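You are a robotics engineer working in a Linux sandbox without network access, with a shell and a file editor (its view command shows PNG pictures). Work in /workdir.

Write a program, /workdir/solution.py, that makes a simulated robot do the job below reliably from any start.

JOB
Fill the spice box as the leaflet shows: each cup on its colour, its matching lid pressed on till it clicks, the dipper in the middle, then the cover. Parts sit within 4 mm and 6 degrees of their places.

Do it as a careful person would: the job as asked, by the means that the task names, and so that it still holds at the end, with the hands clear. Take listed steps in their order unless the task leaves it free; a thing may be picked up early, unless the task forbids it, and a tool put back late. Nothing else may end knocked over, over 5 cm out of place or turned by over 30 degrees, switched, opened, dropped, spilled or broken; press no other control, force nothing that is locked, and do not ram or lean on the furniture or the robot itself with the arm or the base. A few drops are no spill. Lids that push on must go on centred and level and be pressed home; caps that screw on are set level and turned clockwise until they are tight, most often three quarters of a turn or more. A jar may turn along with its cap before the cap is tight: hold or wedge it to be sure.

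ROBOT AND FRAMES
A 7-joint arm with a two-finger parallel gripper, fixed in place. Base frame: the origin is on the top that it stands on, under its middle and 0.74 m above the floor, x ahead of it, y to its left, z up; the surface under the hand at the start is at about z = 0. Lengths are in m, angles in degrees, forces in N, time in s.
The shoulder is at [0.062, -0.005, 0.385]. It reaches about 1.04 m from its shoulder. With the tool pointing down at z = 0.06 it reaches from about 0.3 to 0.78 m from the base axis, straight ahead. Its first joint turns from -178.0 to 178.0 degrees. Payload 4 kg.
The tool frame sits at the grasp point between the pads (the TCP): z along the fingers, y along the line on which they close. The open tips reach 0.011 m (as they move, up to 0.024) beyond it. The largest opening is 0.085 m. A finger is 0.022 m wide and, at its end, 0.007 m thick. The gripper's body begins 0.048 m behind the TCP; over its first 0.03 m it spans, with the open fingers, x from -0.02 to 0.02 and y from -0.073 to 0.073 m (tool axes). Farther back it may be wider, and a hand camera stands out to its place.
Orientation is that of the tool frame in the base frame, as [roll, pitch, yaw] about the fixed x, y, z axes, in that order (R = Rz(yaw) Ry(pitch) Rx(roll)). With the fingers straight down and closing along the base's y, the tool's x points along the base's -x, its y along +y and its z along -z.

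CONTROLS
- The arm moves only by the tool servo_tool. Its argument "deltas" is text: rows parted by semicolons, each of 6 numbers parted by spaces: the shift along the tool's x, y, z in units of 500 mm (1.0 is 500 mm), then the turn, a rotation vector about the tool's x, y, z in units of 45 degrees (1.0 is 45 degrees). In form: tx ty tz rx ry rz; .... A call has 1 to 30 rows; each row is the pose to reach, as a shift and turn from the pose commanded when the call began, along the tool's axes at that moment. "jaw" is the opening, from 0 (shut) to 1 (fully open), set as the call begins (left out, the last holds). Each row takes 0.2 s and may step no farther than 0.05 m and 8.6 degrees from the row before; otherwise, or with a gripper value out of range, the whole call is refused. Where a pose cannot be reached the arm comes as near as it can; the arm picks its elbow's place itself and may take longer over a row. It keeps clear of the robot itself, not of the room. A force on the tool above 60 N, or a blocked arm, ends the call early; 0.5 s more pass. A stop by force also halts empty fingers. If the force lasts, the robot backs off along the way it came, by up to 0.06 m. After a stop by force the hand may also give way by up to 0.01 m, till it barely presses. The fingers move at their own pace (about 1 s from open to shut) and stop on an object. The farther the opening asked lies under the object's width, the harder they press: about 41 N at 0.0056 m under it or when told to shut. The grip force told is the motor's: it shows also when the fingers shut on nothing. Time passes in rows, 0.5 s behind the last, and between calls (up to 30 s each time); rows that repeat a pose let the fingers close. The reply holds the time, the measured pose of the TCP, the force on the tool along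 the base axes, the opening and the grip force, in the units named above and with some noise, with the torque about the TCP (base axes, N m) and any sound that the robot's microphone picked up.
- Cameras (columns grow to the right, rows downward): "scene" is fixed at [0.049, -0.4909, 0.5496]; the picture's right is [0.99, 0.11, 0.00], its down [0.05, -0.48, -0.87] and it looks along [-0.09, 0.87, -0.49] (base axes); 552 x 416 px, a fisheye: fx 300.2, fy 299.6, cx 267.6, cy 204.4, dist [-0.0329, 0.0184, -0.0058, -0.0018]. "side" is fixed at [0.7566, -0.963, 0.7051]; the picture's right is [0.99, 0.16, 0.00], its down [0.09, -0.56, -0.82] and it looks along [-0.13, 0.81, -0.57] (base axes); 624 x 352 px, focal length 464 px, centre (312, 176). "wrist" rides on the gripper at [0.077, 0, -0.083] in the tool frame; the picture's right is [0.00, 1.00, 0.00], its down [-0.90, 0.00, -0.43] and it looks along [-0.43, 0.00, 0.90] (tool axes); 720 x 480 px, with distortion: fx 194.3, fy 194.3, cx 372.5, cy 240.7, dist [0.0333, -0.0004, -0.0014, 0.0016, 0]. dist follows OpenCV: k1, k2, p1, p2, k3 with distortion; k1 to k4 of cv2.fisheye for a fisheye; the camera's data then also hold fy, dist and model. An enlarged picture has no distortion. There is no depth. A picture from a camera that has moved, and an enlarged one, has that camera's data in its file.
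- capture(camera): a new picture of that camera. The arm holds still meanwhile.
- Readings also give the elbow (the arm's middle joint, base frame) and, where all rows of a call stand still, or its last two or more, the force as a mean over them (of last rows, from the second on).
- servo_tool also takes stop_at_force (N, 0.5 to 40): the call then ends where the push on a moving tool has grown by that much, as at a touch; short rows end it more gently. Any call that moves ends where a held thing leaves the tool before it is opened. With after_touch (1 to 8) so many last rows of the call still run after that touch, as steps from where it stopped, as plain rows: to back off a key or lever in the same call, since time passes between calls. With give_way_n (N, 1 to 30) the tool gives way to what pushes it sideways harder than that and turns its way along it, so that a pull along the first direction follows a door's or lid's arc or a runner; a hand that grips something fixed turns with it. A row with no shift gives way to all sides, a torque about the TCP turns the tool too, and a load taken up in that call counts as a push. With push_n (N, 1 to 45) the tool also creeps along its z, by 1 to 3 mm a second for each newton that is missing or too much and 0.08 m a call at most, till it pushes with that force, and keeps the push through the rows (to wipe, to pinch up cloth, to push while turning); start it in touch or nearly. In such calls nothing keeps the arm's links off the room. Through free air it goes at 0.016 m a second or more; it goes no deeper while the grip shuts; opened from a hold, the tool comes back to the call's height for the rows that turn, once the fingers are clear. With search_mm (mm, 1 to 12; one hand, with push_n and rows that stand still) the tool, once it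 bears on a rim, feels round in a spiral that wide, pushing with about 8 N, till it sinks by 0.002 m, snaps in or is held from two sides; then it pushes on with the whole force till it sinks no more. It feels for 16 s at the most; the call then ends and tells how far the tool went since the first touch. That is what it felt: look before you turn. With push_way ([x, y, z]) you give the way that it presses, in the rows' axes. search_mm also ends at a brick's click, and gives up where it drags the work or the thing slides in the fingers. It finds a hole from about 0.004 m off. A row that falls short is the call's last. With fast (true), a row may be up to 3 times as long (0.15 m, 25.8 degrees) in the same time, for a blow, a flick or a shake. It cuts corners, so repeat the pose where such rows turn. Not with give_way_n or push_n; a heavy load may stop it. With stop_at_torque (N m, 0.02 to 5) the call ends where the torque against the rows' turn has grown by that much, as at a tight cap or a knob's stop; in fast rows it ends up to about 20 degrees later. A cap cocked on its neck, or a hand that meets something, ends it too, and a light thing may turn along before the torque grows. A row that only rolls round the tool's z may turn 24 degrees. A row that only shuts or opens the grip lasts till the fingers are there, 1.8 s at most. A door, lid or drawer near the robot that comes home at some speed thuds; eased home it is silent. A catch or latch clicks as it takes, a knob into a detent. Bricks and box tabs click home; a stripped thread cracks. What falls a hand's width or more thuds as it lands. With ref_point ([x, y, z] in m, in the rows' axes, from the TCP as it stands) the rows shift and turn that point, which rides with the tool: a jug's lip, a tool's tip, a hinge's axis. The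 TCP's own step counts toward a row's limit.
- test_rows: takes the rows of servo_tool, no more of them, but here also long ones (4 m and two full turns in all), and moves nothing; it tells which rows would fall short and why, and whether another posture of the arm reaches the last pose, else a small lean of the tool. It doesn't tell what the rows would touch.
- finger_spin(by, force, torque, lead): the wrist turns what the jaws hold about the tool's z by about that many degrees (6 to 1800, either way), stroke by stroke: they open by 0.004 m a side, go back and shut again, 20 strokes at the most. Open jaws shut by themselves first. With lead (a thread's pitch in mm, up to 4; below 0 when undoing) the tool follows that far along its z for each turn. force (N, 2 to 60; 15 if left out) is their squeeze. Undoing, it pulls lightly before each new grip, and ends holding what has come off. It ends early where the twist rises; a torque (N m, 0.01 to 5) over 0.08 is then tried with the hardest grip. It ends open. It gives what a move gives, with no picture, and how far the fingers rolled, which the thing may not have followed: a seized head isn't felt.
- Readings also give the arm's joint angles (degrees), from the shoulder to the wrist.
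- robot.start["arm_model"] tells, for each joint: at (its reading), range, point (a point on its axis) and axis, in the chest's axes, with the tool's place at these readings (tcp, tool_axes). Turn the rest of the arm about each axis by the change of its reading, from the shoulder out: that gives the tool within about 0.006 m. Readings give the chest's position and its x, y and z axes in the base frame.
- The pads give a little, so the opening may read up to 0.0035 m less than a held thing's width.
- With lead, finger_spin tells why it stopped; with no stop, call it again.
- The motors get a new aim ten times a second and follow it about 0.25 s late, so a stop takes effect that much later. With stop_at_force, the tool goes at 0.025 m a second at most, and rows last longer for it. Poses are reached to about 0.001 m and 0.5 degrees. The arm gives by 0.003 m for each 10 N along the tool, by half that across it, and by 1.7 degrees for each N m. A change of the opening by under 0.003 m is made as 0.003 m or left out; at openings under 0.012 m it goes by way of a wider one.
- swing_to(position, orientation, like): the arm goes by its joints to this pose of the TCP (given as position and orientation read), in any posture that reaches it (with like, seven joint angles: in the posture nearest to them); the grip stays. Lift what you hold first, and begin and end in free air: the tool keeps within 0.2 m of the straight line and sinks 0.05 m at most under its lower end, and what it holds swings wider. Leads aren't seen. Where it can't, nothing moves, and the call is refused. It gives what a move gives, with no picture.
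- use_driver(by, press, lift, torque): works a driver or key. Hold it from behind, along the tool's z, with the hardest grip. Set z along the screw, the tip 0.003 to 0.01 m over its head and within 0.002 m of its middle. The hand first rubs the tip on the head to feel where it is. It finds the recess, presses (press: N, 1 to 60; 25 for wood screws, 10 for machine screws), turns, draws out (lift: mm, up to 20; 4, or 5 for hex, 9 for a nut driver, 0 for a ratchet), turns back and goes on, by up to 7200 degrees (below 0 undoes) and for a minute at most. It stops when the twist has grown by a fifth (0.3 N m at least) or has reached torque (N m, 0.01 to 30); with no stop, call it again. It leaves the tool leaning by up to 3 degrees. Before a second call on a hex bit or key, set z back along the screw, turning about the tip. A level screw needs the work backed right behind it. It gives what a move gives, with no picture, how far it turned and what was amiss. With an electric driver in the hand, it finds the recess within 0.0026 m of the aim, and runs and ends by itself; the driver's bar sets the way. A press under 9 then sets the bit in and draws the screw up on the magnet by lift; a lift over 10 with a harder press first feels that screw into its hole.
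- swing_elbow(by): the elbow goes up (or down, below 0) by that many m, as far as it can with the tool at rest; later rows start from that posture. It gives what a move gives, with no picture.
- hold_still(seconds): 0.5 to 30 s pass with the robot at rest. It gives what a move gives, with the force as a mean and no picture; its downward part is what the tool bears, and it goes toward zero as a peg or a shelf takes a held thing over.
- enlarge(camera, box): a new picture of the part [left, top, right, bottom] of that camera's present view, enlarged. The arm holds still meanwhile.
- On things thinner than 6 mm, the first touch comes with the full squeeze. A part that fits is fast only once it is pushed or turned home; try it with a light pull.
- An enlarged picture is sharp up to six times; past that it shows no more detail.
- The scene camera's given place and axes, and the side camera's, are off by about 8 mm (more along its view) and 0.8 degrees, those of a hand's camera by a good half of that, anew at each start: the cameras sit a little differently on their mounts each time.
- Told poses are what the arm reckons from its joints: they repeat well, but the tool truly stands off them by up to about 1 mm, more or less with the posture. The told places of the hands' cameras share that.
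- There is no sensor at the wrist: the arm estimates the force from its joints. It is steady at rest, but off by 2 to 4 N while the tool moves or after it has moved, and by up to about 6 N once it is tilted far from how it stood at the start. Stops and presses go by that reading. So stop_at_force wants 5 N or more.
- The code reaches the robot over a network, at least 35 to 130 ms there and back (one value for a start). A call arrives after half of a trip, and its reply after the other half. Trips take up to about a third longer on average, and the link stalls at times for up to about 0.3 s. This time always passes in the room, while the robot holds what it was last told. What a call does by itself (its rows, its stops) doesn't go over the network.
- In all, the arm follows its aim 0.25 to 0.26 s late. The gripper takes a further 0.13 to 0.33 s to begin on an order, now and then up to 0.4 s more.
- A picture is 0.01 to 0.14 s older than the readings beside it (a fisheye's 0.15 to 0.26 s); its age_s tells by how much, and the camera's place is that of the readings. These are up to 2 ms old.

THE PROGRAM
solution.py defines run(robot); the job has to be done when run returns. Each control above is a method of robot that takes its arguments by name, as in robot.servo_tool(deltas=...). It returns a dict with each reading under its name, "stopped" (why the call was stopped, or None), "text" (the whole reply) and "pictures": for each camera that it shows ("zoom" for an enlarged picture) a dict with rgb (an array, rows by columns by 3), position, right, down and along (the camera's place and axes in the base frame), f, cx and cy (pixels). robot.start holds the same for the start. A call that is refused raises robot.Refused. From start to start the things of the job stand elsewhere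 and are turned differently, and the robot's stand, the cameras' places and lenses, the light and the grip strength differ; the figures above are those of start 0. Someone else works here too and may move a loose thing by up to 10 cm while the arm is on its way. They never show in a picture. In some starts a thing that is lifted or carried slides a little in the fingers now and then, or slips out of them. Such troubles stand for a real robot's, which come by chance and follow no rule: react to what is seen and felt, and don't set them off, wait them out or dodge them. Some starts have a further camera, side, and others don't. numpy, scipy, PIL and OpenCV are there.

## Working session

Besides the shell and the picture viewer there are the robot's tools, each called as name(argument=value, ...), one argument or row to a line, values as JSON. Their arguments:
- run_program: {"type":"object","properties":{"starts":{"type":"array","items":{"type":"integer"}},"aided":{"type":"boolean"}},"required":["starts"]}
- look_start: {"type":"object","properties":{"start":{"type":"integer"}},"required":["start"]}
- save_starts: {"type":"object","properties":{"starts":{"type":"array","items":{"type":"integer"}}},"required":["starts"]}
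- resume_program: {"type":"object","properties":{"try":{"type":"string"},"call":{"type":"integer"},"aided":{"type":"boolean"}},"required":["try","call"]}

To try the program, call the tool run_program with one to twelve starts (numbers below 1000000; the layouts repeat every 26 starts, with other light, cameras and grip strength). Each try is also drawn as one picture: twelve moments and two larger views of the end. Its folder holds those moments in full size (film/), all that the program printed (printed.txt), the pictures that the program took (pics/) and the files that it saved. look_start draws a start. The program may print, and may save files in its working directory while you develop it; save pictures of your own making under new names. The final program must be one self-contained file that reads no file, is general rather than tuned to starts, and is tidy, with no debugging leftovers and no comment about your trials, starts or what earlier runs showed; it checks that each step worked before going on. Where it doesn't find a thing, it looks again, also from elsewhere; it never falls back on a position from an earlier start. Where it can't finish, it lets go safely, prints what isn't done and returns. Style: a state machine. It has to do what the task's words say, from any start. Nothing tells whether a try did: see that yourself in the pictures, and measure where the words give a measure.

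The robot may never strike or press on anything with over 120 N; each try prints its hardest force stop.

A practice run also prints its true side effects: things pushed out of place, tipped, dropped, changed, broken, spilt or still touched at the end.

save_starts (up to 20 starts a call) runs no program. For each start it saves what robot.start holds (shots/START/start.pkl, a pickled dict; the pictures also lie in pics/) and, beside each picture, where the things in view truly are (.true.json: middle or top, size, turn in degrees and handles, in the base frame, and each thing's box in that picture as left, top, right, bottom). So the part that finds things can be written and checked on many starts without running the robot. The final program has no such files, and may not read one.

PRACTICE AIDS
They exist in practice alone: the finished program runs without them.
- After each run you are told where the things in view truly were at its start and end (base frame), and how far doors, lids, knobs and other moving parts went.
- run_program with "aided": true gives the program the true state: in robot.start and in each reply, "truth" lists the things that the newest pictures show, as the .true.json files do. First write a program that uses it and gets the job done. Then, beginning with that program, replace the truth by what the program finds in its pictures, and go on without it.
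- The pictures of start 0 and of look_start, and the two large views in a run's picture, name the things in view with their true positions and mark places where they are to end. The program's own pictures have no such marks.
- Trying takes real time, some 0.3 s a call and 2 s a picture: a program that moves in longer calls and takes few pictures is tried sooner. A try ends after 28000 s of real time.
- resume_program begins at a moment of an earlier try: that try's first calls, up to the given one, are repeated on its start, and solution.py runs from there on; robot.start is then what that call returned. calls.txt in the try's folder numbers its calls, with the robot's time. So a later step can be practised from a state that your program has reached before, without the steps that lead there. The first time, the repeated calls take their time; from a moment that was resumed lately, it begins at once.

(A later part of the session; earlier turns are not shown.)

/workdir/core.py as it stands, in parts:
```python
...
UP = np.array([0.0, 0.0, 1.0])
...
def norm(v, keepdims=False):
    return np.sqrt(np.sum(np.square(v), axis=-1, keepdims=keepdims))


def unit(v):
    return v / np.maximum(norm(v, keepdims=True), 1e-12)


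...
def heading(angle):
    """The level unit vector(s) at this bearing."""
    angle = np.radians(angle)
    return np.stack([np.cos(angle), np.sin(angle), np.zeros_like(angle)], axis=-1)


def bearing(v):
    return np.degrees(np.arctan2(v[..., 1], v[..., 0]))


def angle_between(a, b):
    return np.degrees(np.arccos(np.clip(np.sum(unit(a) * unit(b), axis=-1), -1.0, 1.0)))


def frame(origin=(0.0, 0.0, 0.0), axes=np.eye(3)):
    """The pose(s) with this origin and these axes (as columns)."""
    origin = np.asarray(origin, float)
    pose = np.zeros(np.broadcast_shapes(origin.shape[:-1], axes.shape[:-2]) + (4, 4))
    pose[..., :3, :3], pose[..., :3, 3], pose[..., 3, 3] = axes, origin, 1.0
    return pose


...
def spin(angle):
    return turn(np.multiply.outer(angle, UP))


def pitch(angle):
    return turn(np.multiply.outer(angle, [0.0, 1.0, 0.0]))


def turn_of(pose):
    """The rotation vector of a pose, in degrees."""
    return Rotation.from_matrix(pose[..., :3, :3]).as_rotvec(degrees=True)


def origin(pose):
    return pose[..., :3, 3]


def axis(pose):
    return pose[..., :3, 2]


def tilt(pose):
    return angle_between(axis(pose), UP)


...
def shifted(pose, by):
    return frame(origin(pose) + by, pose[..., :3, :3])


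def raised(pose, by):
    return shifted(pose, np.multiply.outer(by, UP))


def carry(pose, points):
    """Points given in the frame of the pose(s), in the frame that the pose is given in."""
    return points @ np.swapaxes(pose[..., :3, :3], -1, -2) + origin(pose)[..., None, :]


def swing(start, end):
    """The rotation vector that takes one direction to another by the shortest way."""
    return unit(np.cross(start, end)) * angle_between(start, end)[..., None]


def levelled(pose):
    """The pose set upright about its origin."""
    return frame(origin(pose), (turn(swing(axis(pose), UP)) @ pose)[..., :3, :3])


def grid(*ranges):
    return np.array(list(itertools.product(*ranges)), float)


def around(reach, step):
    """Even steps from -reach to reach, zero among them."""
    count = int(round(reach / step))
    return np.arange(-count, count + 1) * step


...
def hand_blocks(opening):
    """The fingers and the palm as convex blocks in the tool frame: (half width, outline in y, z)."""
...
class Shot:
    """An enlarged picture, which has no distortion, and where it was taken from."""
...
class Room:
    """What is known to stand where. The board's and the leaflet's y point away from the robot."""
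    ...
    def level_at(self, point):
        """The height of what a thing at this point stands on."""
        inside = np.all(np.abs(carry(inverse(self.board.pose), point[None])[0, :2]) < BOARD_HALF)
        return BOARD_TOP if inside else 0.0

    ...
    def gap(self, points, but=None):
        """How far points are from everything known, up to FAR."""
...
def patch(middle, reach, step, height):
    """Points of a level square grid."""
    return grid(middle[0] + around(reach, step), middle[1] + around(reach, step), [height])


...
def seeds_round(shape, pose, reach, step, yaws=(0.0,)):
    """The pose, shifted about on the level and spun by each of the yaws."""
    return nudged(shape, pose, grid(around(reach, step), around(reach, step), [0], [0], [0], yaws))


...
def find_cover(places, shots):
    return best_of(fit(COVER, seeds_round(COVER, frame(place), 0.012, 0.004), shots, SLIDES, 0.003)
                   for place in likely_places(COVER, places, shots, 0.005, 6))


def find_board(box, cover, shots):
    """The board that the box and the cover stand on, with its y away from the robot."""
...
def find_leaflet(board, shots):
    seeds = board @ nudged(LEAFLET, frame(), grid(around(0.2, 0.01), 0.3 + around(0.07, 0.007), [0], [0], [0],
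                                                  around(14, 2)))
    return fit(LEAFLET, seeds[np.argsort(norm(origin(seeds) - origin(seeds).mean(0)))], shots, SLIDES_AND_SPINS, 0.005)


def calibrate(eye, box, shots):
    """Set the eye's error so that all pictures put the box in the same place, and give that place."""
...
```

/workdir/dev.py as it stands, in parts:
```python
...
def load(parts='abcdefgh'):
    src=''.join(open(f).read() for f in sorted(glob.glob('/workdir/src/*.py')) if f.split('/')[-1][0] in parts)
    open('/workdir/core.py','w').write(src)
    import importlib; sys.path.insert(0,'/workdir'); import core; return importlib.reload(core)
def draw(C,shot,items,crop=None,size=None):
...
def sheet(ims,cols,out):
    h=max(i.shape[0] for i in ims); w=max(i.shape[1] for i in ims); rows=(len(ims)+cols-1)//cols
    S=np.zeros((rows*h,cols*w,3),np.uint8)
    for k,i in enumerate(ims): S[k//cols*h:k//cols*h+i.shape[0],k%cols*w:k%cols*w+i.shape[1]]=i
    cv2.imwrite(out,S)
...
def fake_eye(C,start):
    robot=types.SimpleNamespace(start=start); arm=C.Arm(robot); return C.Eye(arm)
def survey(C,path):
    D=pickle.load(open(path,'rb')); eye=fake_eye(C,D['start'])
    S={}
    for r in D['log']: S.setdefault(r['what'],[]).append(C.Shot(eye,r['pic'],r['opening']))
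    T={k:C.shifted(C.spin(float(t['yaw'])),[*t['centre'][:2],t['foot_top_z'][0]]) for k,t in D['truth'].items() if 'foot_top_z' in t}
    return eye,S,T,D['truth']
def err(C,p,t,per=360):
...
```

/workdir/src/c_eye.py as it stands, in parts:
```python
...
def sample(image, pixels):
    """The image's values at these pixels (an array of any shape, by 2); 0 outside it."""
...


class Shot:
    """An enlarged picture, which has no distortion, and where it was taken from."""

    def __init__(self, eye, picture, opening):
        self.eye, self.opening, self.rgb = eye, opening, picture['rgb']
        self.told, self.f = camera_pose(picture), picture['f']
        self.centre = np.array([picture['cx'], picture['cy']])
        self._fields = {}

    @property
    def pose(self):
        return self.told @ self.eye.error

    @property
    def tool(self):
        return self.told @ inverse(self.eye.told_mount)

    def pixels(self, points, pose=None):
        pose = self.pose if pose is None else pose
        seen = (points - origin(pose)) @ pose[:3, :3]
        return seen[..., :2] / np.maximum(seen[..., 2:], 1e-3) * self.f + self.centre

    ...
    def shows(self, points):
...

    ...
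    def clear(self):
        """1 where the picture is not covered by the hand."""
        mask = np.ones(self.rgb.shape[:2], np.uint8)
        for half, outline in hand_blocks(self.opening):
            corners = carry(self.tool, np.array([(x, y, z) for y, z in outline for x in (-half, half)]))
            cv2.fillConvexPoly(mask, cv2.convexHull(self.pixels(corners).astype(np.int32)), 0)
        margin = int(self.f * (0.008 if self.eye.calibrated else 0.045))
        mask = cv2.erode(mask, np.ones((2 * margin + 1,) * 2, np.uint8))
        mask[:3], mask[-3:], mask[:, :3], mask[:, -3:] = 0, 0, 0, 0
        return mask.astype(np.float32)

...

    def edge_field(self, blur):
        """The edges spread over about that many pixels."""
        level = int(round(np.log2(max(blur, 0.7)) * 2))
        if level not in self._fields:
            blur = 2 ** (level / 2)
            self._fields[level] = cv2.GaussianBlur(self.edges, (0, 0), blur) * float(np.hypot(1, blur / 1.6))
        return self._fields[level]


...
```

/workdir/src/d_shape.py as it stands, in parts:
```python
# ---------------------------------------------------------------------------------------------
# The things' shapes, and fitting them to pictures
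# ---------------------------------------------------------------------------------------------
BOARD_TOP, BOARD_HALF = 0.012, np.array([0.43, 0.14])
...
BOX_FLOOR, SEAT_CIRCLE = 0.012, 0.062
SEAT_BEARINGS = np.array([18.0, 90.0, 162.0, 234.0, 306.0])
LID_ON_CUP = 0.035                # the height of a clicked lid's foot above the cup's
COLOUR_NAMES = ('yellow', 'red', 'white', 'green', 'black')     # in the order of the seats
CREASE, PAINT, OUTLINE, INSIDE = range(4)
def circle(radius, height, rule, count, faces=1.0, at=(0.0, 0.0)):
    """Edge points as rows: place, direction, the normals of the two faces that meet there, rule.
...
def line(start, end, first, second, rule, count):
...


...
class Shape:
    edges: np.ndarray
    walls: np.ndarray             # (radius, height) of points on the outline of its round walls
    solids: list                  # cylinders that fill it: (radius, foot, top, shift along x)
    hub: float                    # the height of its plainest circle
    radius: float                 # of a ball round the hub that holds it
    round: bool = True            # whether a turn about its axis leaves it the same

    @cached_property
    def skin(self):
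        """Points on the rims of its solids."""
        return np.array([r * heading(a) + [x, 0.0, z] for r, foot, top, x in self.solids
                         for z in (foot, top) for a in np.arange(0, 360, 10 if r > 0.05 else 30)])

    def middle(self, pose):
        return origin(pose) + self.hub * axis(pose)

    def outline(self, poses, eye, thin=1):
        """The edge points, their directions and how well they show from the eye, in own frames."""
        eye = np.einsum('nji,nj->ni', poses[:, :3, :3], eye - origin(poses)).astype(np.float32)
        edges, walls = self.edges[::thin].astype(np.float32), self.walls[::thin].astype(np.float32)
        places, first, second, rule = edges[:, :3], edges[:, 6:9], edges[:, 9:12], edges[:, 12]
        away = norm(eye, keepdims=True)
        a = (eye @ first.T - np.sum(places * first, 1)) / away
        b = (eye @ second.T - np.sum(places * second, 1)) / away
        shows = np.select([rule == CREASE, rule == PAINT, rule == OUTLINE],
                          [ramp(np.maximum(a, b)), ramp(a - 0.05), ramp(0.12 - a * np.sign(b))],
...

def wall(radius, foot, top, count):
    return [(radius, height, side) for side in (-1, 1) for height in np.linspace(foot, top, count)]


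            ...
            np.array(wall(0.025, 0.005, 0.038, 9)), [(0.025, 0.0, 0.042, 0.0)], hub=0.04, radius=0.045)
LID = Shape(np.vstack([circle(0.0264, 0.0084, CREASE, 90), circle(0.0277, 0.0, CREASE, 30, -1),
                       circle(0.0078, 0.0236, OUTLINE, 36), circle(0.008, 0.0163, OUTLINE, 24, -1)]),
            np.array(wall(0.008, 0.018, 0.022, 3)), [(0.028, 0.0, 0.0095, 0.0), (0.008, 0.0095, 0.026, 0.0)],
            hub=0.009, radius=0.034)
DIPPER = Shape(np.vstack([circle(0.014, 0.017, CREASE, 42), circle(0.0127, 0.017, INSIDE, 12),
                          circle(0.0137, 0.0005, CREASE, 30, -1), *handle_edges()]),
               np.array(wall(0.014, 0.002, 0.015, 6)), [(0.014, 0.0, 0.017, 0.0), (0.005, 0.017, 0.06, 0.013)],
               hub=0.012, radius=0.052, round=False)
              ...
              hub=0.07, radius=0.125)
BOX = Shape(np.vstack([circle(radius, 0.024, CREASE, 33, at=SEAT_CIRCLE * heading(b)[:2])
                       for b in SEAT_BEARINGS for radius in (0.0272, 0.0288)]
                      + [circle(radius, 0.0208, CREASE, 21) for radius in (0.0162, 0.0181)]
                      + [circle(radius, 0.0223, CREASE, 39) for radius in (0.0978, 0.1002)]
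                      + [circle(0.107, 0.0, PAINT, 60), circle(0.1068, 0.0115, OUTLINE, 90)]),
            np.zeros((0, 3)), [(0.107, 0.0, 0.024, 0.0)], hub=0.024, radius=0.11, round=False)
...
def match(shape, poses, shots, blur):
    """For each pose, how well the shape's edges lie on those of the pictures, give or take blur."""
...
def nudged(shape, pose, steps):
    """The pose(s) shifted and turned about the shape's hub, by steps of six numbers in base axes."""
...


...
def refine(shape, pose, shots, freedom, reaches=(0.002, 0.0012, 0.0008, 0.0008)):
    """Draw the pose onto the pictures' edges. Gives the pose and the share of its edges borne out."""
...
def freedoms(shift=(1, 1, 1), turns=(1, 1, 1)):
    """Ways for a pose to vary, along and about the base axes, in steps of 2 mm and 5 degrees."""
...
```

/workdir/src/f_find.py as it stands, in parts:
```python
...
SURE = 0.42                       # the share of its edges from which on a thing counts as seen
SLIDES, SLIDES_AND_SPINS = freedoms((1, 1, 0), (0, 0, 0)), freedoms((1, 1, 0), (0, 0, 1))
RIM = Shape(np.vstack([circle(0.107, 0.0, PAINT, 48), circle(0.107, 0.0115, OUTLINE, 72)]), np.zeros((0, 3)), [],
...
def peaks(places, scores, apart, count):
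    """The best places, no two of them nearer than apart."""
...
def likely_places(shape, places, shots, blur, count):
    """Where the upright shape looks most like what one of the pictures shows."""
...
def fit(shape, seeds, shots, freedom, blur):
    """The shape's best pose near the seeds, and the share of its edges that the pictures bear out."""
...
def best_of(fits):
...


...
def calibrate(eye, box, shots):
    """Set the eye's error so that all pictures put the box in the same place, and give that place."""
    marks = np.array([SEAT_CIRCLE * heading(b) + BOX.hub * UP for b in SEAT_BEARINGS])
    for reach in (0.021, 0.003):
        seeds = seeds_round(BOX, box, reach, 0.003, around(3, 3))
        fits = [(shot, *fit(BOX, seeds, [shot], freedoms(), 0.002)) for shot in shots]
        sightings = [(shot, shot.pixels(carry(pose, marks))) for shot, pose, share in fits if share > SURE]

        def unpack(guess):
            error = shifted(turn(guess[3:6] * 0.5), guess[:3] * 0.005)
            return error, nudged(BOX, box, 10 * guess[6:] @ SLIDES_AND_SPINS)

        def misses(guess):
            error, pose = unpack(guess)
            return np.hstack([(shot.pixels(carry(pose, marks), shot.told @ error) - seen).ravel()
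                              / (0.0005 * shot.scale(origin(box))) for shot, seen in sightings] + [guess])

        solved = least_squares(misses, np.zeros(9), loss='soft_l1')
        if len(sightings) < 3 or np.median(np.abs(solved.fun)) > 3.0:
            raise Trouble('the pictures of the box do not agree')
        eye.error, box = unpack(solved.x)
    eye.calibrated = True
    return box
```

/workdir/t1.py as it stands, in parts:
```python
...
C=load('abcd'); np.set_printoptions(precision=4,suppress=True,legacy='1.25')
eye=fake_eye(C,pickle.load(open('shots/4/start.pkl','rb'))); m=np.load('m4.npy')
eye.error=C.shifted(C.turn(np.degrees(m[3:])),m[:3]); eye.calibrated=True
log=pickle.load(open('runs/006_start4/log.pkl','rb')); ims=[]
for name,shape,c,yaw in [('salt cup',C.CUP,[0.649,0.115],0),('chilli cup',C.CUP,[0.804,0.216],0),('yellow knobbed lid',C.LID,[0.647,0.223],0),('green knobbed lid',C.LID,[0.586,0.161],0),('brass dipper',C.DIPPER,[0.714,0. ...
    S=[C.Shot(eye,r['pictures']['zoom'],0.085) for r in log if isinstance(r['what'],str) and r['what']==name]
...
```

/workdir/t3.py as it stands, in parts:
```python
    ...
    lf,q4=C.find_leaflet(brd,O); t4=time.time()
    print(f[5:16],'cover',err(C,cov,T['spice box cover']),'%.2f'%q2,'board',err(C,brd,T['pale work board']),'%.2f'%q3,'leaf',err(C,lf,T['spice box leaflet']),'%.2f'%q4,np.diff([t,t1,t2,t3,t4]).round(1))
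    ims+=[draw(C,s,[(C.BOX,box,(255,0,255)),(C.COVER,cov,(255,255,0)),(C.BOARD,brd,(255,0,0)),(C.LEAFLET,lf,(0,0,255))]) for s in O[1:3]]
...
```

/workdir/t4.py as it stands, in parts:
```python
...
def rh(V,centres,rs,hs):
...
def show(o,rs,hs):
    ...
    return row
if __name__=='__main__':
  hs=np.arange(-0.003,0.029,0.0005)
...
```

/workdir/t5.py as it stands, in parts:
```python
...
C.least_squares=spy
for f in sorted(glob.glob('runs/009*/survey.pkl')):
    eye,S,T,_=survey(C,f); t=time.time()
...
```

```bash
cd /workdir; python - <<'E'
s=open('/workdir/src/d_shape.py').read()
s=s.replace('''                      + [circle(radius, 0.0208''','''                      + [circle(0.0259, 0.0124, INSIDE, 24, at=SEAT_CIRCLE * heading(b)[:2]) for b in SEAT_BEARINGS]
                      + [circle(radius, 0.0208''')
open('/workdir/src/d_shape.py','w').write(s)
s=open('/workdir/src/f_find.py').read()
s=s.replace('''        fits = [(shot, *fit(BOX, seeds, [shot], freedoms(), 0.002)) for shot in shots]
''','''        fits = [(shot, *best_of(fit(BOX, raised(seeds, height), [shot], freedoms(turns=(0.3, 0.3, 1)), 0.0015)
                                for height in around(0.014, 0.007))) for shot in shots]
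''')
open('/workdir/src/f_find.py','w').write(s)
E
python t5.py
```

```text
runs/009_start0/survey.pkl [ 1.4 -2.4 -2.7] [-0.57 -0.23 -0.08] [0.4 0.  0. ] -0.0 59 0.19 4.2
      0.76 [ 0.1 -0.1 -0.1] -0.1      0.81 [-0.   0.1  0.1] -0.0      0.71 [ 0.1 -0.1  0.2] -0.2      0.57 [-0.1  0.1 -0.3] -0.1      0.79 [0.  0.1 0.2] -0.1
      0.57 [ 0.3 -4.5  0.1] -0.2      0.63 [-1.2  0.9 -0.3] -0.5      0.60 [-3.5  0.  -5.1] -0.3
runs/009_start1/survey.pkl [ 4.7  0.1 -5.6] [-0.3   0.44  0.13] [ 1.3 -1.1  0. ] 0.3 59 0.24 4.4
      0.82 [0.2 0.1 0.1] 0.0      0.76 [ 0.1 -0.1  0.2] 0.0      0.74 [-0.2  0.1 -0.1] -0.1      0.75 [-0.1 -0.1  0.1] 0.0      0.80 [-0.   0.4 -0.4] -0.0
      0.68 [ 4.1 -0.4 -0.7] -0.4      0.68 [-0.3 -3.3 -1.3] -0.1
runs/009_start15/survey.pkl [-0.1  0.   3.6] [-0.02 -0.04 -0.03] [-0.   1.2 -0. ] 0.1 59 0.11 4.4
      0.85 [-0.1  0.   0.1] 0.0      0.77 [-0.1 -0.   0. ] 0.0      0.76 [-0.1 -0.1  0. ] -0.0      0.79 [0.1 0.1 0.2] -0.0      0.76 [ 0.2 -0.1 -0.3] 0.0
      0.66 [-2.4 -0.1 -2.6] -0.3      0.67 [ 0.8  1.9 -1.2] 0.1
runs/009_start6/survey.pkl [ -1.6   0.  -14.2] [-0.32 -0.14 -0.07] [0.2 0.7 0. ] -0.4 59 0.22 4.3
      0.80 [0.2 0.1 0.5] 0.0      0.66 [-0.   0.1  0.5] 0.1      0.73 [-0.  -0.   0.2] 0.0      0.78 [ 0.  -0.1  0.2] 0.0      0.74 [ 0.1 -0.1  0.3] 0.0
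      0.64 [ 0.3 -1.3 -2.1] -0.1      0.64 [ 0.2  2.3 -0.1] 0.2
runs/009_start9/survey.pkl [ 1.8  1.3 -4.8] [-0.27  0.   -0.1 ] [-0.5  0.9  0. ] 0.5 59 0.23 4.2
      0.84 [0.1 0.2 0.1] -0.0      0.70 [-0.1  0.1  0.3] 0.1      0.76 [-0.2  0.1 -0.4] -0.0      0.75 [-0.  -0.4  0.2] 0.0      0.77 [ 0.1 -0.1  0.1] 0.0
      0.65 [-0.2 -0.4 -1.7] 0.1      0.66 [ 1.6  0.3 -0.9] -0.7
```

```bash
cd /workdir; python - <<'E'
s=open('/workdir/src/c_eye.py').read()
s=s.replace('''        for half, outline in hand_blocks(self.opening):
            corners''','''        body = (0.022, np.array([(-0.2, -0.04), (0.2, -0.04), (0.2, -0.08), (-0.2, -0.08)]))
        for half, outline in hand_blocks(self.opening) + [body]:
            corners''')
open('/workdir/src/c_eye.py','w').write(s)
E
cat > t6.py <<'E'
from dev import *
C=load('abcdef'); np.set_printoptions(precision=2,suppress=True,legacy='1.25',linewidth=200); ims=[]; cal=pickle.load(open('cal.pkl','rb'))
F={}
def feat(s,P):
    if not s.shows(P).all(): return None
    c=np.log(np.median(C.sample(s.rgb,s.pixels(P)),0)+10.); ref=np.log(np.percentile(s.rgb[::4,::4].max(-1),70)+10)
    return [c[0]-c[1],c[2]-c[1],c.max()-ref]
for f in sorted(glob.glob('runs/009*/survey.pkl')):
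    eye,S,T,TT=survey(C,f); eye.error,box=cal[f]; eye.calibrated=True
    disc=lambda r,h:np.array([k*r*C.heading(a)+h*C.UP for k in(0.5,1) for a in range(0,360,30)])
    for k,(cn,ln) in enumerate(zip(['turmeric','chilli','salt','cardamom','pepper'],C.COLOUR_NAMES)):
        for s in S['cal']: F.setdefault((ln,'label'),[]).append(feat(s,C.carry(box,disc(0.017,0.0124)+0.062*C.heading(C.SEAT_BEARINGS[k]))))
        for s in S['tile']:
            if TT[cn+' cup']['tilt']==0: F.setdefault((ln,'cup'),[]).append(feat(s,C.carry(T[cn+' cup'],disc(0.015,0.0317))))
            if TT[ln+' knobbed lid']['tilt']==0: F.setdefault((ln,'lid'),[]).append(feat(s,C.carry(T[ln+' knobbed lid'],disc(0.004,0.026))))
    O=S['over']
    places=C.patch([0.35,0],0.85,0.008,0.012); places=places[(C.norm(places)<1.0)&(C.norm(places)>0.2)&(places[:,0]>-0.15)]
    t1=time.time(); cov,q2=C.find_cover(places[C.norm(places-C.origin(box))>0.2],O); t2=time.time()
    if q2<0.3 or 'start0' in f: cov=T['spice box cover']
    brd,q3=C.find_board(box,cov,O); t3=time.time()
    lf,q4=C.find_leaflet(brd,O); t4=time.time()
    print(f[5:16],'cover',err(C,cov,T['spice box cover']),'%.2f'%q2,'board',err(C,brd,T['pale work board']),'%.2f'%q3,'leaf',err(C,lf,T['spice box leaflet']),'%.2f'%q4,np.diff([t1,t2,t3,t4]).round(1))
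    ims+=[draw(C,s,[(C.BOX,box,(255,0,255)),(C.COVER,cov,(255,255,0)),(C.BOARD,brd,(255,0,0)),(C.LEAFLET,lf,(0,0,255))]) for s in O[1:3]]
sheet(ims[:4],2,'v/a.png')
for k,v in sorted(F.items()):
    v=np.array([x for x in v if x is not None]); print(k,len(v),np.median(v,0),v.min(0),v.max(0))
E
python t6.py
```

```text
009_start0/ cover [0. 0. 0.] 0.0 0.28 board [1.3 0.6 0. ] -0.6 0.48 leaf [-0.5 -3.6  0. ] -0.7 0.53 [1.1 0.5 0.4]
009_start1/ cover [-1.6 -1.9 -0. ] -45.0 0.63 board [-1.4 -2.6  0. ] 0.2 0.35 leaf [0.2 3.6 0. ] -0.1 0.52 [1.  0.7 0.4]
009_start15 cover [ 0.4  1.9 -0. ] -88.0 0.65 board [-1.2  2.4  0. ] 0.3 0.52 leaf [-2.4 -0.2  0. ] 0.2 0.69 [1.2 0.7 0.4]
009_start6/ cover [ 1.1  0.5 -0. ] -45.0 0.73 board [ 0.6 -1.5  0. ] 0.2 0.51 leaf [-1.4  2.9  0. ] 0.3 0.80 [1.1 0.7 0.4]
009_start9/ cover [ 0.5  1.  -0. ] 0.0 0.68 board [-2.7  0.7  0. ] 0.0 0.44 leaf [0.2 4.1 0. ] -0.1 0.79 [1.  0.8 0.3]
('black', 'cup') 7 [ 0.15 -0.19 -1.55] [ 0.09 -0.24 -1.64] [ 0.2  -0.15 -1.47]
('black', 'label') 25 [ 0.07 -0.12 -0.89] [ 0.   -0.16 -1.44] [ 0.13 -0.04 -0.69]
('black', 'lid') 8 [ 0.09 -0.13 -0.63] [-0.01 -0.17 -1.22] [ 0.13 -0.1  -0.45]
('green', 'cup') 7 [-0.36 -1.06 -0.56] [-0.47 -1.08 -0.72] [-0.32 -1.04 -0.41]
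('green', 'label') 25 [-0.27 -0.67 -0.3 ] [-0.38 -0.8  -0.63] [-0.22 -0.6  -0.15]
('green', 'lid') 13 [-0.23 -0.61 -0.23] [-0.39 -0.92 -0.47] [-0.17 -0.46 -0.04]
('red', 'cup') 6 [ 1.36 -0.57 -0.28] [ 1.31 -0.6  -0.45] [ 1.38 -0.46 -0.23]
('red', 'label') 25 [ 0.88 -0.25 -0.07] [ 0.76 -0.32 -0.34] [ 1.02 -0.18  0.06]
('red', 'lid') 8 [ 0.86 -0.24 -0.09] [ 0.55 -0.49 -0.38] [ 1.12 -0.18  0.16]
('white', 'cup') 8 [ 0.03 -0.11  0.03] [ 0.01 -0.15 -0.05] [ 0.09 -0.11  0.23]
('white', 'label') 25 [ 0.03 -0.09  0.15] [-0.02 -0.13 -0.03] [ 0.08 -0.06  0.29]
('white', 'lid') 4 [ 0.01 -0.08  0.17] [-0.02 -0.09 -0.07] [ 0.08 -0.06  0.29]
('yellow', 'cup') 10 [ 0.31 -2.37  0.05] [ 0.27 -2.61 -0.07] [ 0.36 -2.14  0.12]
('yellow', 'label') 25 [ 0.29 -1.13  0.1 ] [ 0.2  -1.48 -0.18] [ 0.33 -1.02  0.26]
('yellow', 'lid') 15 [ 0.26 -1.05  0.2 ] [ 0.21 -2.28 -0.  ] [ 0.33 -0.69  0.32]
```

```bash
cd /workdir; cat > t7.py <<'E'
from dev import *
C=load('abcdef'); np.set_printoptions(precision=4,suppress=True,legacy='1.25',linewidth=200)
src=open('t4.py').read(); exec(src[src.index('def rh'):src.index("if __name__")])
eye=fake_eye(C,pickle.load(open('shots/4/start.pkl','rb')))
log=pickle.load(open('runs/006_start4/log.pkl','rb')); ims=[]
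get=lambda name:[C.Shot(eye,r['pictures']['zoom'],0.085) for r in log if isinstance(r['what'],str) and r['what']==name]
box=C.calibrate(eye,C.shifted(C.spin(-135.),[0.406,-0.022,0.012]),get('spice box')); print((C.origin(eye.error)*1000).round(1),C.turn_of(eye.error).round(2),C.origin(box))
V={}
for name,shape,c,yaw in [('salt cup',C.CUP,[0.649,0.115],0),('chilli cup',C.CUP,[0.804,0.216],0),('yellow knobbed lid',C.LID,[0.647,0.223],0),('green knobbed lid',C.LID,[0.586,0.161],0),('brass dipper',C.DIPPER,[0.714,0.333],99),('spice box cover',C.COVER,[0.227,-0.204],0)]:
    S=get(name); true=C.shifted(C.spin(float(yaw)),[*c,0.012]); fr=C.freedoms(turns=(1,1,0 if shape.round else 1))
    p,q=C.fit(shape,C.seeds_round(shape,true,0.004,0.002),S,fr,0.001)
    print(name,len(S),err(C,p,true),'tilt %.1f q %.2f'%(C.tilt(p),q),' single:',[(round(q,2),((shape.middle(r)-shape.middle(p))*1000).round(1).tolist()) for s in S for r,q in [C.refine(shape,p,[s],fr)]])
    p,q=C.refine(shape,C.shifted(C.levelled(p),[0,0,0.012-p[2,3]]),S,C.SLIDES if shape.round else C.SLIDES_AND_SPINS)
    V.setdefault(shape,[]).extend((s,p) for s in S)
if len(sys.argv)>1:
  for sh,rs,hs in((C.DIPPER,np.arange(0.009,0.018,0.0001),np.arange(-0.003,0.022,0.0003)),(C.COVER,np.arange(0.098,0.112,0.0002),np.arange(0.056,0.078,0.0003))):
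    ims+=show(rh(V[sh],[np.zeros(3)],rs,hs),rs,hs)
  ims+=[cv2.copyMakeBorder(draw(C,s,[(C.DIPPER,p,(255,0,255))],(C.origin(p)+[0,0,0.03],0.035),400),0,0,60,60,0) for s,p in V[C.DIPPER][:3]]
  sheet(ims,3,'v/a.png')
E
python t7.py 1
```

```text
[ 2.2 -2.4  6.1] [ 0.13  0.02 -0.06] [ 0.405  -0.0222  0.012 ]
salt cup 3 [-1.2  0.1  0.6] 0.0 tilt 1.1 q 0.76  single: [(0.79, [-0.0, -0.7, -0.8]), (0.79, [-0.7, -0.3, -1.2]), (0.78, [-0.1, 0.9, -1.7])]
chilli cup 3 [-1.5 -1.   0.9] 0.0 tilt 0.5 q 0.82  single: [(0.81, [0.5, -0.1, -0.2]), (0.83, [0.0, -0.2, -0.4]), (0.0, [0.0, 0.0, 0.0])]
yellow knobbed lid 5 [-1.  -0.3  0.7] 0.0 tilt 0.8 q 0.79  single: [(0.81, [0.1, -0.0, -0.7]), (0.83, [-0.5, 0.2, -0.9]), (0.73, [0.3, 0.4, -0.4]), (0.78, [-0.1, 0.0, 0.4]), (0.81, [-0.9, -0.3, -1.3])]
green knobbed lid 3 [-0.8  0.2  0.7] 0.0 tilt 0.3 q 0.82  single: [(0.82, [-0.6, -0.7, -1.4]), (0.82, [-0.5, -0.1, -0.7]), (0.83, [0.1, 0.1, -0.1])]
brass dipper 3 [-0.7 -0.9  1.4] -2.9 tilt 1.6 q 0.64  single: [(0.64, [2.0, 1.4, -1.8]), (0.64, [-0.1, -0.0, 0.0]), (0.64, [0.1, 0.0, -0.4])]
spice box cover 3 [-1.4  0.2  0.6] 0.0 tilt 0.2 q 0.80  single: [(0.81, [1.0, 0.2, 0.2]), (0.81, [0.2, -0.5, 0.5]), (0.87, [-0.2, 0.2, 0.4])]
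```

View /workdir/v/a.png

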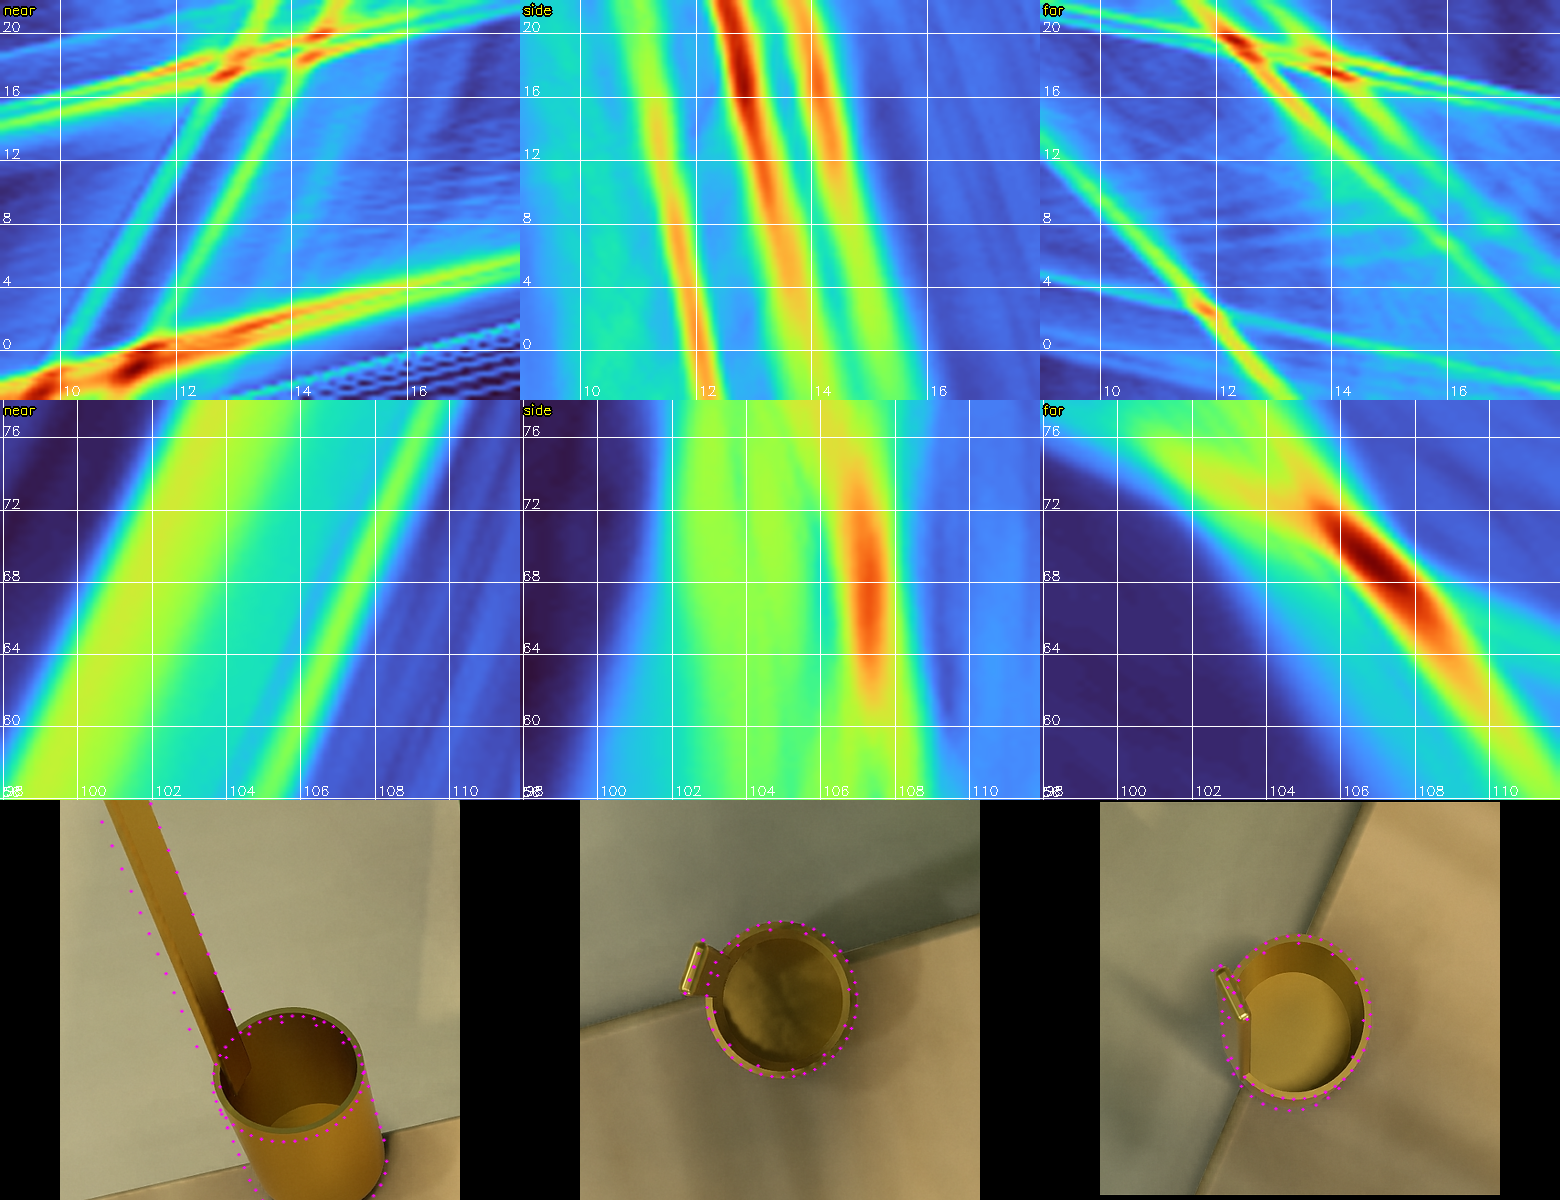

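```bash
cd /workdir; cat > t8.py <<'E'
import sys; sys.argv=sys.argv[:1]
exec(open('t7.py').read())
from scipy.optimize import minimize
import itertools
S=get('brass dipper'); p0=V[C.DIPPER][0][1]
def mk(g):
    ro,ri,h,rf,rfl,hf,hx,hw,ht,top=np.array(g)/1000
    E=[C.circle(ro,h,C.CREASE,42),C.circle(ri,h,C.CREASE,42),C.circle(rf,0.0003,C.CREASE,30,-1),C.circle(rfl,hf,C.INSIDE,18)]
    for y in(-1,1): E.append(C.line((hx+y*ht,y*(hw-0.0005),top),(hx+y*ht,-y*(hw-0.0005),top),(y,0,0),C.UP,C.OUTLINE,5))
    for x,y in itertools.product((-1,1),repeat=2): E.append(C.line((hx+ht*x,hw*y,0.022),(hx+ht*x,hw*y,0.057),(x,0,0),(0,y,0),C.OUTLINE,13))
    W=[(rf+(ro-rf)*z/h,z,s) for s in(-1,1) for z in np.linspace(0.002,0.015,6)]
    return C.Shape(np.vstack(E),np.array(W),[],hub=0.0085,radius=0.052,round=False)
g=np.array([14,12.8,17.5,13,11.8,2,12.5,4.2,0.8,60,0,0,0,0,0,0.])
def pose(g,sh): return C.nudged(sh,p0,g[10:]*[.001,.001,.001,3,3,3])
for blur in(0.0007,0.0004,0.0002,0.0001):
    def cost(g): sh=mk(g[:10]); return -C.match(sh,pose(g,sh)[None],S,blur)[0]+0.01*(g[12]-0.6)**2+0.002*(g[9]-60)**2+0.05*(g[0]-14)**2
    r=minimize(cost,g,method='Powell',options=dict(maxfev=2500,xtol=0.02)); g=r.x; print(blur,r.fun,g.round(2))
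sh=mk(g[:10]); p=pose(g,sh); print(C.origin(p),C.tilt(p),C.bearing(p[:3,0]),C.refine(sh,p,S,C.freedoms())[1])
sheet([draw(C,s,[(sh,p,(255,0,255))],(C.origin(p)+[0,0,0.025],0.04),480) for s in S],3,'v/a.png')
E
python t8.py | tail -5
```

```text
0.0007 -1.3008112194277786 [13.49 13.25 18.36 12.48 11.4   2.75 12.82  3.03  0.78 59.52  0.44 -0.27 -0.05 -0.12 -0.61 -2.5 ]
0.0004 -0.9462806193623755 [13.72 13.62 18.37 12.47 11.25  2.64 13.2   3.18  0.88 59.58  0.44 -0.24  0.01 -0.05 -0.6  -2.55]
0.0002 -0.7439066176708515 [13.75 13.68 18.37 12.47 11.18  2.68 13.47  3.21  0.91 59.67  0.42 -0.3   0.06  0.02 -0.59 -2.57]
0.0001 -0.716165730402264 [13.9  13.89 18.18 12.13 11.5   2.26 13.36  3.2   0.97 59.43  0.23 -0.06  0.13  0.09 -0.59 -2.89]
[0.7136 0.3322 0.0121] 1.778158555629189 90.40576069033234 0.6676197942044149
```

View /workdir/v/a.png

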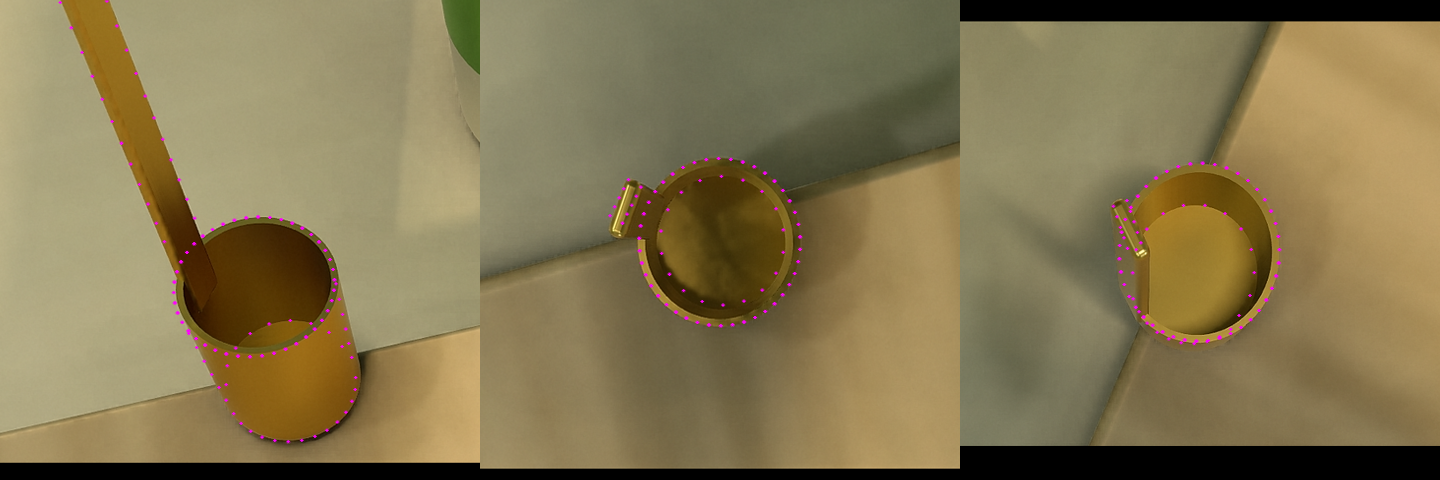

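```bash
cd /workdir; python - <<'E'
s=open('/workdir/src/d_shape.py').read()
a=s.index('def wall('); b=s.index('LID = Shape')
s=s[:a]+'''def wall(foot, top, count):
    """A round wall between two (radius, height)."""
    return np.array([(*place, side) for side in (-1, 1) for place in np.linspace(foot, top, count)])


def handle_edges():
    edges = []
    for x in (-1, 1):
        depth = HANDLE_OFFSET + 0.0009 * x
        edges.append(line((depth, -0.003, 0.0597), (depth, 0.003, 0.0597), (x, 0, 0), UP, OUTLINE, 5))
        edges += [line((depth, 0.0038 * y, 0.022), (depth, 0.0038 * y, 0.057), (x, 0, 0), (0, y, 0), OUTLINE, 13)
                  for y in (-1, 1)]
    return edges


def disc(radius, height):
    """Points on a painted top, with their normals."""
    return np.array([[*(part * radius * heading(a) + height * UP), *UP] for part in (0.5, 1.0)
                     for a in range(0, 360, 30)])


CUP = Shape(np.vstack([circle(0.0246, 0.0417, CREASE, 72), circle(0.0243, 0.0317, INSIDE, 30),
                       circle(0.0252, 0.0277, PAINT, 48), circle(0.0252, 0.0148, PAINT, 48),
                       circle(0.025, 0.0008, CREASE, 30, -1)]),
            wall((0.025, 0.005), (0.025, 0.038), 9), [(0.025, 0.0, 0.042, 0.0)], hub=0.04, radius=0.045,
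            paint=np.vstack([disc(0.013, 0.0317), circle(0.025, 0.021, PAINT, 24)[:, [0, 1, 2, 6, 7, 8]]]))
'''+s[b:]
s=s.replace('''np.array(wall(0.008, 0.018, 0.022, 3)), [(0.028, 0.0, 0.0095, 0.0), (0.008, 0.0095, 0.026, 0.0)],
            hub=0.009, radius=0.034)''','''wall((0.008, 0.018), (0.008, 0.022), 3), [(0.028, 0.0, 0.0095, 0.0), (0.008, 0.0095, 0.026, 0.0)],
            hub=0.009, radius=0.034, paint=disc(0.004, 0.026))''')
a=s.index('DIPPER = Shape'); b=s.index('BOX = Shape')
s=s[:a]+'''DIPPER = Shape(np.vstack([circle(0.014, 0.018, CREASE, 42), circle(0.0128, 0.018, CREASE, 21),
                          circle(0.0115, 0.002, INSIDE, 12), circle(0.0125, 0.0003, CREASE, 30, -1), *handle_edges()]),
               wall((0.0127, 0.002), (0.0138, 0.016), 6),
               [(0.014, 0.0, 0.018, 0.0), (0.004, 0.018, 0.06, HANDLE_OFFSET)], hub=0.009, radius=0.054, round=False)
COVER = Shape(np.vstack([circle(0.1069, 0.0688, OUTLINE, 120), circle(0.107, 0.0, PAINT, 60),
                         circle(0.0125, 0.0985, CREASE, 36), circle(0.013, 0.085, PAINT, 18)]),
              wall((0.107, 0.01), (0.107, 0.06), 6), [(0.108, 0.0, 0.072, 0.0), (0.013, 0.072, 0.099, 0.0)],
              hub=0.07, radius=0.125)
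'''+s[b:]
s=s.replace('''    round: bool = True            # whether a turn about its axis leaves it the same
''','''    round: bool = True            # whether a turn about its axis leaves it the same
    paint: np.ndarray = None      # points that bear its colour, with their normals
''')
s=s.replace("COLOUR_NAMES =","HANDLE_OFFSET = 0.013             # the dipper's handle stands this far along its x\nCOLOUR_NAMES =",1)
s=s.replace('''            for z in (foot, top) for a in np.arange(0, 360, 10 if r > 0.05 else 30)])''','''            for z in (foot, top) for a in np.arange(0, 360, 10 if r > 0.05 else 20)])''')
open('/workdir/src/d_shape.py','w').write(s)

s=open('/workdir/src/c_eye.py').read()
s=s.replace('''    def edge_field(self, blur):''','''    @cached_property
    def brightness(self):
        return np.percentile(self.rgb[::4, ::4].max(-1), 70)

    def tints(self, points):
        """The colours at these points: red and blue against green, and brightness, all as logarithms."""
        red, green, blue = np.moveaxis(np.log(sample(self.rgb, self.pixels(points)) + 10.0), -1, 0)
        bright = np.maximum(np.maximum(red, green), blue) - np.log(self.brightness + 10.0)
        return np.stack([red - green, blue - green, bright], axis=-1)

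    def edge_field(self, blur):''')
open('/workdir/src/c_eye.py','w').write(s)

s=open('/workdir/src/f_find.py').read()
s+='''def colour_misfits(paint, pose, shots):
    """How unlike each of the five colours these painted points look; None if they don't show."""
    points, normals = carry(pose, paint[:, :3]), paint[:, 3:] @ pose[:3, :3].T
    tints = np.vstack([shot.tints(points[shot.shows(points) & (angle_between(normals, origin(shot.pose) - points) < 45)])
                       for shot in shots])
    return norm(np.clip(np.median(tints, 0), *TINT_RANGE) - TINTS) if len(tints) >= 3 else None


def settled(room, shape, pose, shot):
    """The pose moved along the line of sight till the thing rests on the board or the table."""
    if tilt(pose) < UPRIGHT:
        pose = nudged(shape, pose, np.array([0.0, 0.0, 0.0, *swing(axis(pose), UP)]))
    sight, skin = unit(shape.middle(pose) - origin(shot.pose)), carry(pose, shape.skin)
    lowest = skin[skin[:, 2] < skin[:, 2].min() + 0.0005].mean(0)
    down_to = [sight * (level - lowest[2]) / sight[2] for level in (BOARD_TOP, 0.0)]
    on_board = room.level_at(lowest + down_to[0]) > 0 and not UPRIGHT < tilt(pose) < 45
    return shifted(pose, down_to[0 if on_board else 1])


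def attitudes(shape, lying):
    """Ways in which the thing may stand, lean or lie, as poses about its hub."""
    rolls = [0] if shape.round else np.arange(0, 360, 20 if lying else 15)
    ways = grid(np.arange(0, 360, 15), (88, 110), rolls) if lying else np.vstack(
        [grid([0], [0], rolls), grid(np.arange(0, 360, 45), [18], rolls)])
    return spin(ways[:, 0]) @ pitch(ways[:, 1]) @ spin(ways[:, 2]) @ frame(-shape.hub * UP)


def examine(shape, hub, shots, lying=False):
    """The best pose of the shape with its hub about there, and the share of its edges borne out."""
    places = hub + grid(around(0.008, 0.004), around(0.008, 0.004), [0.0] if len(shots) == 1 else [-0.005, 0.005])
    seeds = shifted(attitudes(shape, lying)[:, None], places).reshape(-1, 4, 4)
    return fit(shape, seeds, shots, shape.freedom, 0.0015)


def brass_places(places, shots, count):
    """Where the pictures show the most of a deep yellow."""
    scores, spots = np.zeros(len(places)), places[:, None] + disc(0.009, 0.0)[:, :3]
    for shot in shots:
        red, blue, _ = np.moveaxis(shot.tints(spots), -1, 0)
        deep = np.clip(-0.4 - blue, 0.0, 1.0) * (np.abs(red - 0.27) < 0.25) * shot.shows(spots)
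        scores = np.maximum(scores, deep.mean(1))
    return peaks(places, scores, 0.025, count)


def nearest_view(point, shots):
    return min(shots, key=lambda shot: angle_between(origin(shot.pose) - point, UP) + 100 * ~shot.shows(point[None])[0]
               + 100 * np.mean(~shot.shows(point + disc(0.04, 0.0)[:, :3])))


def spot(room, shape, places, shots):
    """All that looks like this shape round the places: a list of (share, pose, shot)."""
    places = places + BOARD_TOP / 2 * UP
    if shape is DIPPER:
        hubs = brass_places(places + shape.hub * UP, shots, 5)
    else:
        hubs = [place + shape.hub * UP for place in likely_places(shape, places, shots, 0.003, 12)]
    found = []
    for hub in hubs:
        shot = nearest_view(hub, shots)
        pose, share = best_of(examine(shape, hub, [shot], lying) for lying in (False, True)[:1 + (shape is DIPPER)])
        if share > SURE - 0.1:
            found.append((share, settled(room, shape, pose, shot), shot))
    return found


'''
s=s.replace("SLIDES, SLIDES_AND",'''UPRIGHT = 8.0                     # a thing that seems to lean less stands flat
TINTS = np.array([(0.28, -0.9, 0.1), (0.8, -0.3, -0.1), (0.03, -0.1, 0.15), (-0.3, -0.75, -0.3), (0.1, -0.15, -0.7)])
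TINT_RANGE = ([-0.4, -0.9, -0.7], [0.8, 0.0, 0.15])
SLIDES, SLIDES_AND''',1)
open('/workdir/src/f_find.py','w').write(s)
s=open('/workdir/src/d_shape.py').read()
s=s.replace('''    def middle(self, pose):''','''    @property
    def freedom(self):
        return freedoms(turns=(1, 1, 0 if self.round and self.paint is None else 1))

    def middle(self, pose):''')
s=s.replace("0 if self.round and self.paint is None else 1","1")
open('/workdir/src/d_shape.py','w').write(s)
E
python t7.py | tail -2
cat > t9.py <<'E'
from dev import *
C=load('abcdef'); np.set_printoptions(precision=2,suppress=True,legacy='1.25',linewidth=200); ims=[]; cal=pickle.load(open('cal.pkl','rb'))
for f in sorted(glob.glob('runs/009*/survey.pkl')):
    eye,S,T,TT=survey(C,f); eye.error,box=cal[f]; eye.calibrated=True
    room=C.Room(); room.box.pose=box; room.board.pose=T['pale work board']; room.leaflet.pose=T['spice box leaflet']; room.cover.pose=T['spice box cover']
    places=C.carry(room.board.pose,C.grid(np.arange(-0.62,0.1,0.004),np.arange(-0.3,0.3,0.004),[0.]))
    places=places[room.gap(places+0.02*C.UP)>0.005]; print(f)
    for shape,key in((C.CUP,'cup'),(C.LID,'lid'),(C.DIPPER,'dipper')):
        t=time.time(); out=[]
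        for q,p,shot in C.spot(room,shape,places,S['tile']):
            c=C.origin(p)+C.axis(p)*max(s[2] for s in shape.solids)/2
            n=min(TT,key=lambda n:C.norm(c-TT[n]['centre'])); m=C.colour_misfits(shape.paint,p,[shot]) if shape.paint is not None else None
            out.append('%s%.2f %s %.0f t%.0f/%d %s'%('' if key in n and C.norm(c-TT[n]['centre'])<0.02 else 'XX ',q,n[:5],1000*C.norm(c-TT[n]['centre']),C.tilt(p),TT[n]['tilt'],'' if m is None else C.COLOUR_NAMES[m.argmin()][:3]+'%.1f'%m.min()))
        print('  ',key,'%.1fs'%(time.time()-t),' | '.join(out))
E
python t9.py
```

```text
brass dipper 3 [-0.2 -0.6 -0.1] -7.7 tilt 2.6 q 0.63  single: [(0.77, [0.9, 0.4, -0.4]), (0.65, [-0.1, 0.0, 0.3]), (0.63, [0.1, -0.1, -0.5])]
spice box cover 3 [-1.4  0.3  0.1] -0.0 tilt 0.2 q 0.83  single: [(0.8, [0.7, 0.2, 0.0]), (0.8, [0.1, -0.2, 0.4]), (0.87, [-0.2, 0.1, 0.1])]
runs/009_start0/survey.pklTraceback (most recent call last):
  File "/workdir/t9.py", line 12, in <module>
    n=min(TT,key=lambda n:C.norm(c-TT[n]['centre'])); m=C.colour_misfits(shape.paint,p,[shot]) if shape.paint is not None else None
                                                        ~~~~~~~~~~~~~~~~^^^^^^^^^^^^^^^^^^^^^^
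  File "/workdir/core.py", line 903, in colour_misfits
    tints = np.vstack([shot.tints(points[shot.shows(points) & (angle_between(normals, origin(shot.pose) - points) < 45)])
                       ~~~~~~~~~~^^^^^^^^^^^^^^^^^^^^^^^^^^^^^^^^^^^^^^^^^^^^^^^^^^^^^^^^^^^^^^^^^^^^^^^^^^^^^^^^^^^^^^^^
  File "/workdir/core.py", line 368, in tints
    red, green, blue = np.moveaxis(np.log(sample(self.rgb, self.pixels(points)) + 10.0), -1, 0)
                                          ~~~~~~^^^^^^^^^^^^^^^^^^^^^^^^^^^^^^^
  File "/workdir/core.py", line 290, in sample
    values = cv2.remap(image, padded, None, cv2.INTER_LINEAR, borderMode=cv2.BORDER_CONSTANT)
cv2.error: OpenCV(4.12.0) /io/opencv/modules/imgproc/src/imgwarp.cpp:1703: error: (-215:Assertion failed) !_map1.empty() in function 'remap'
```

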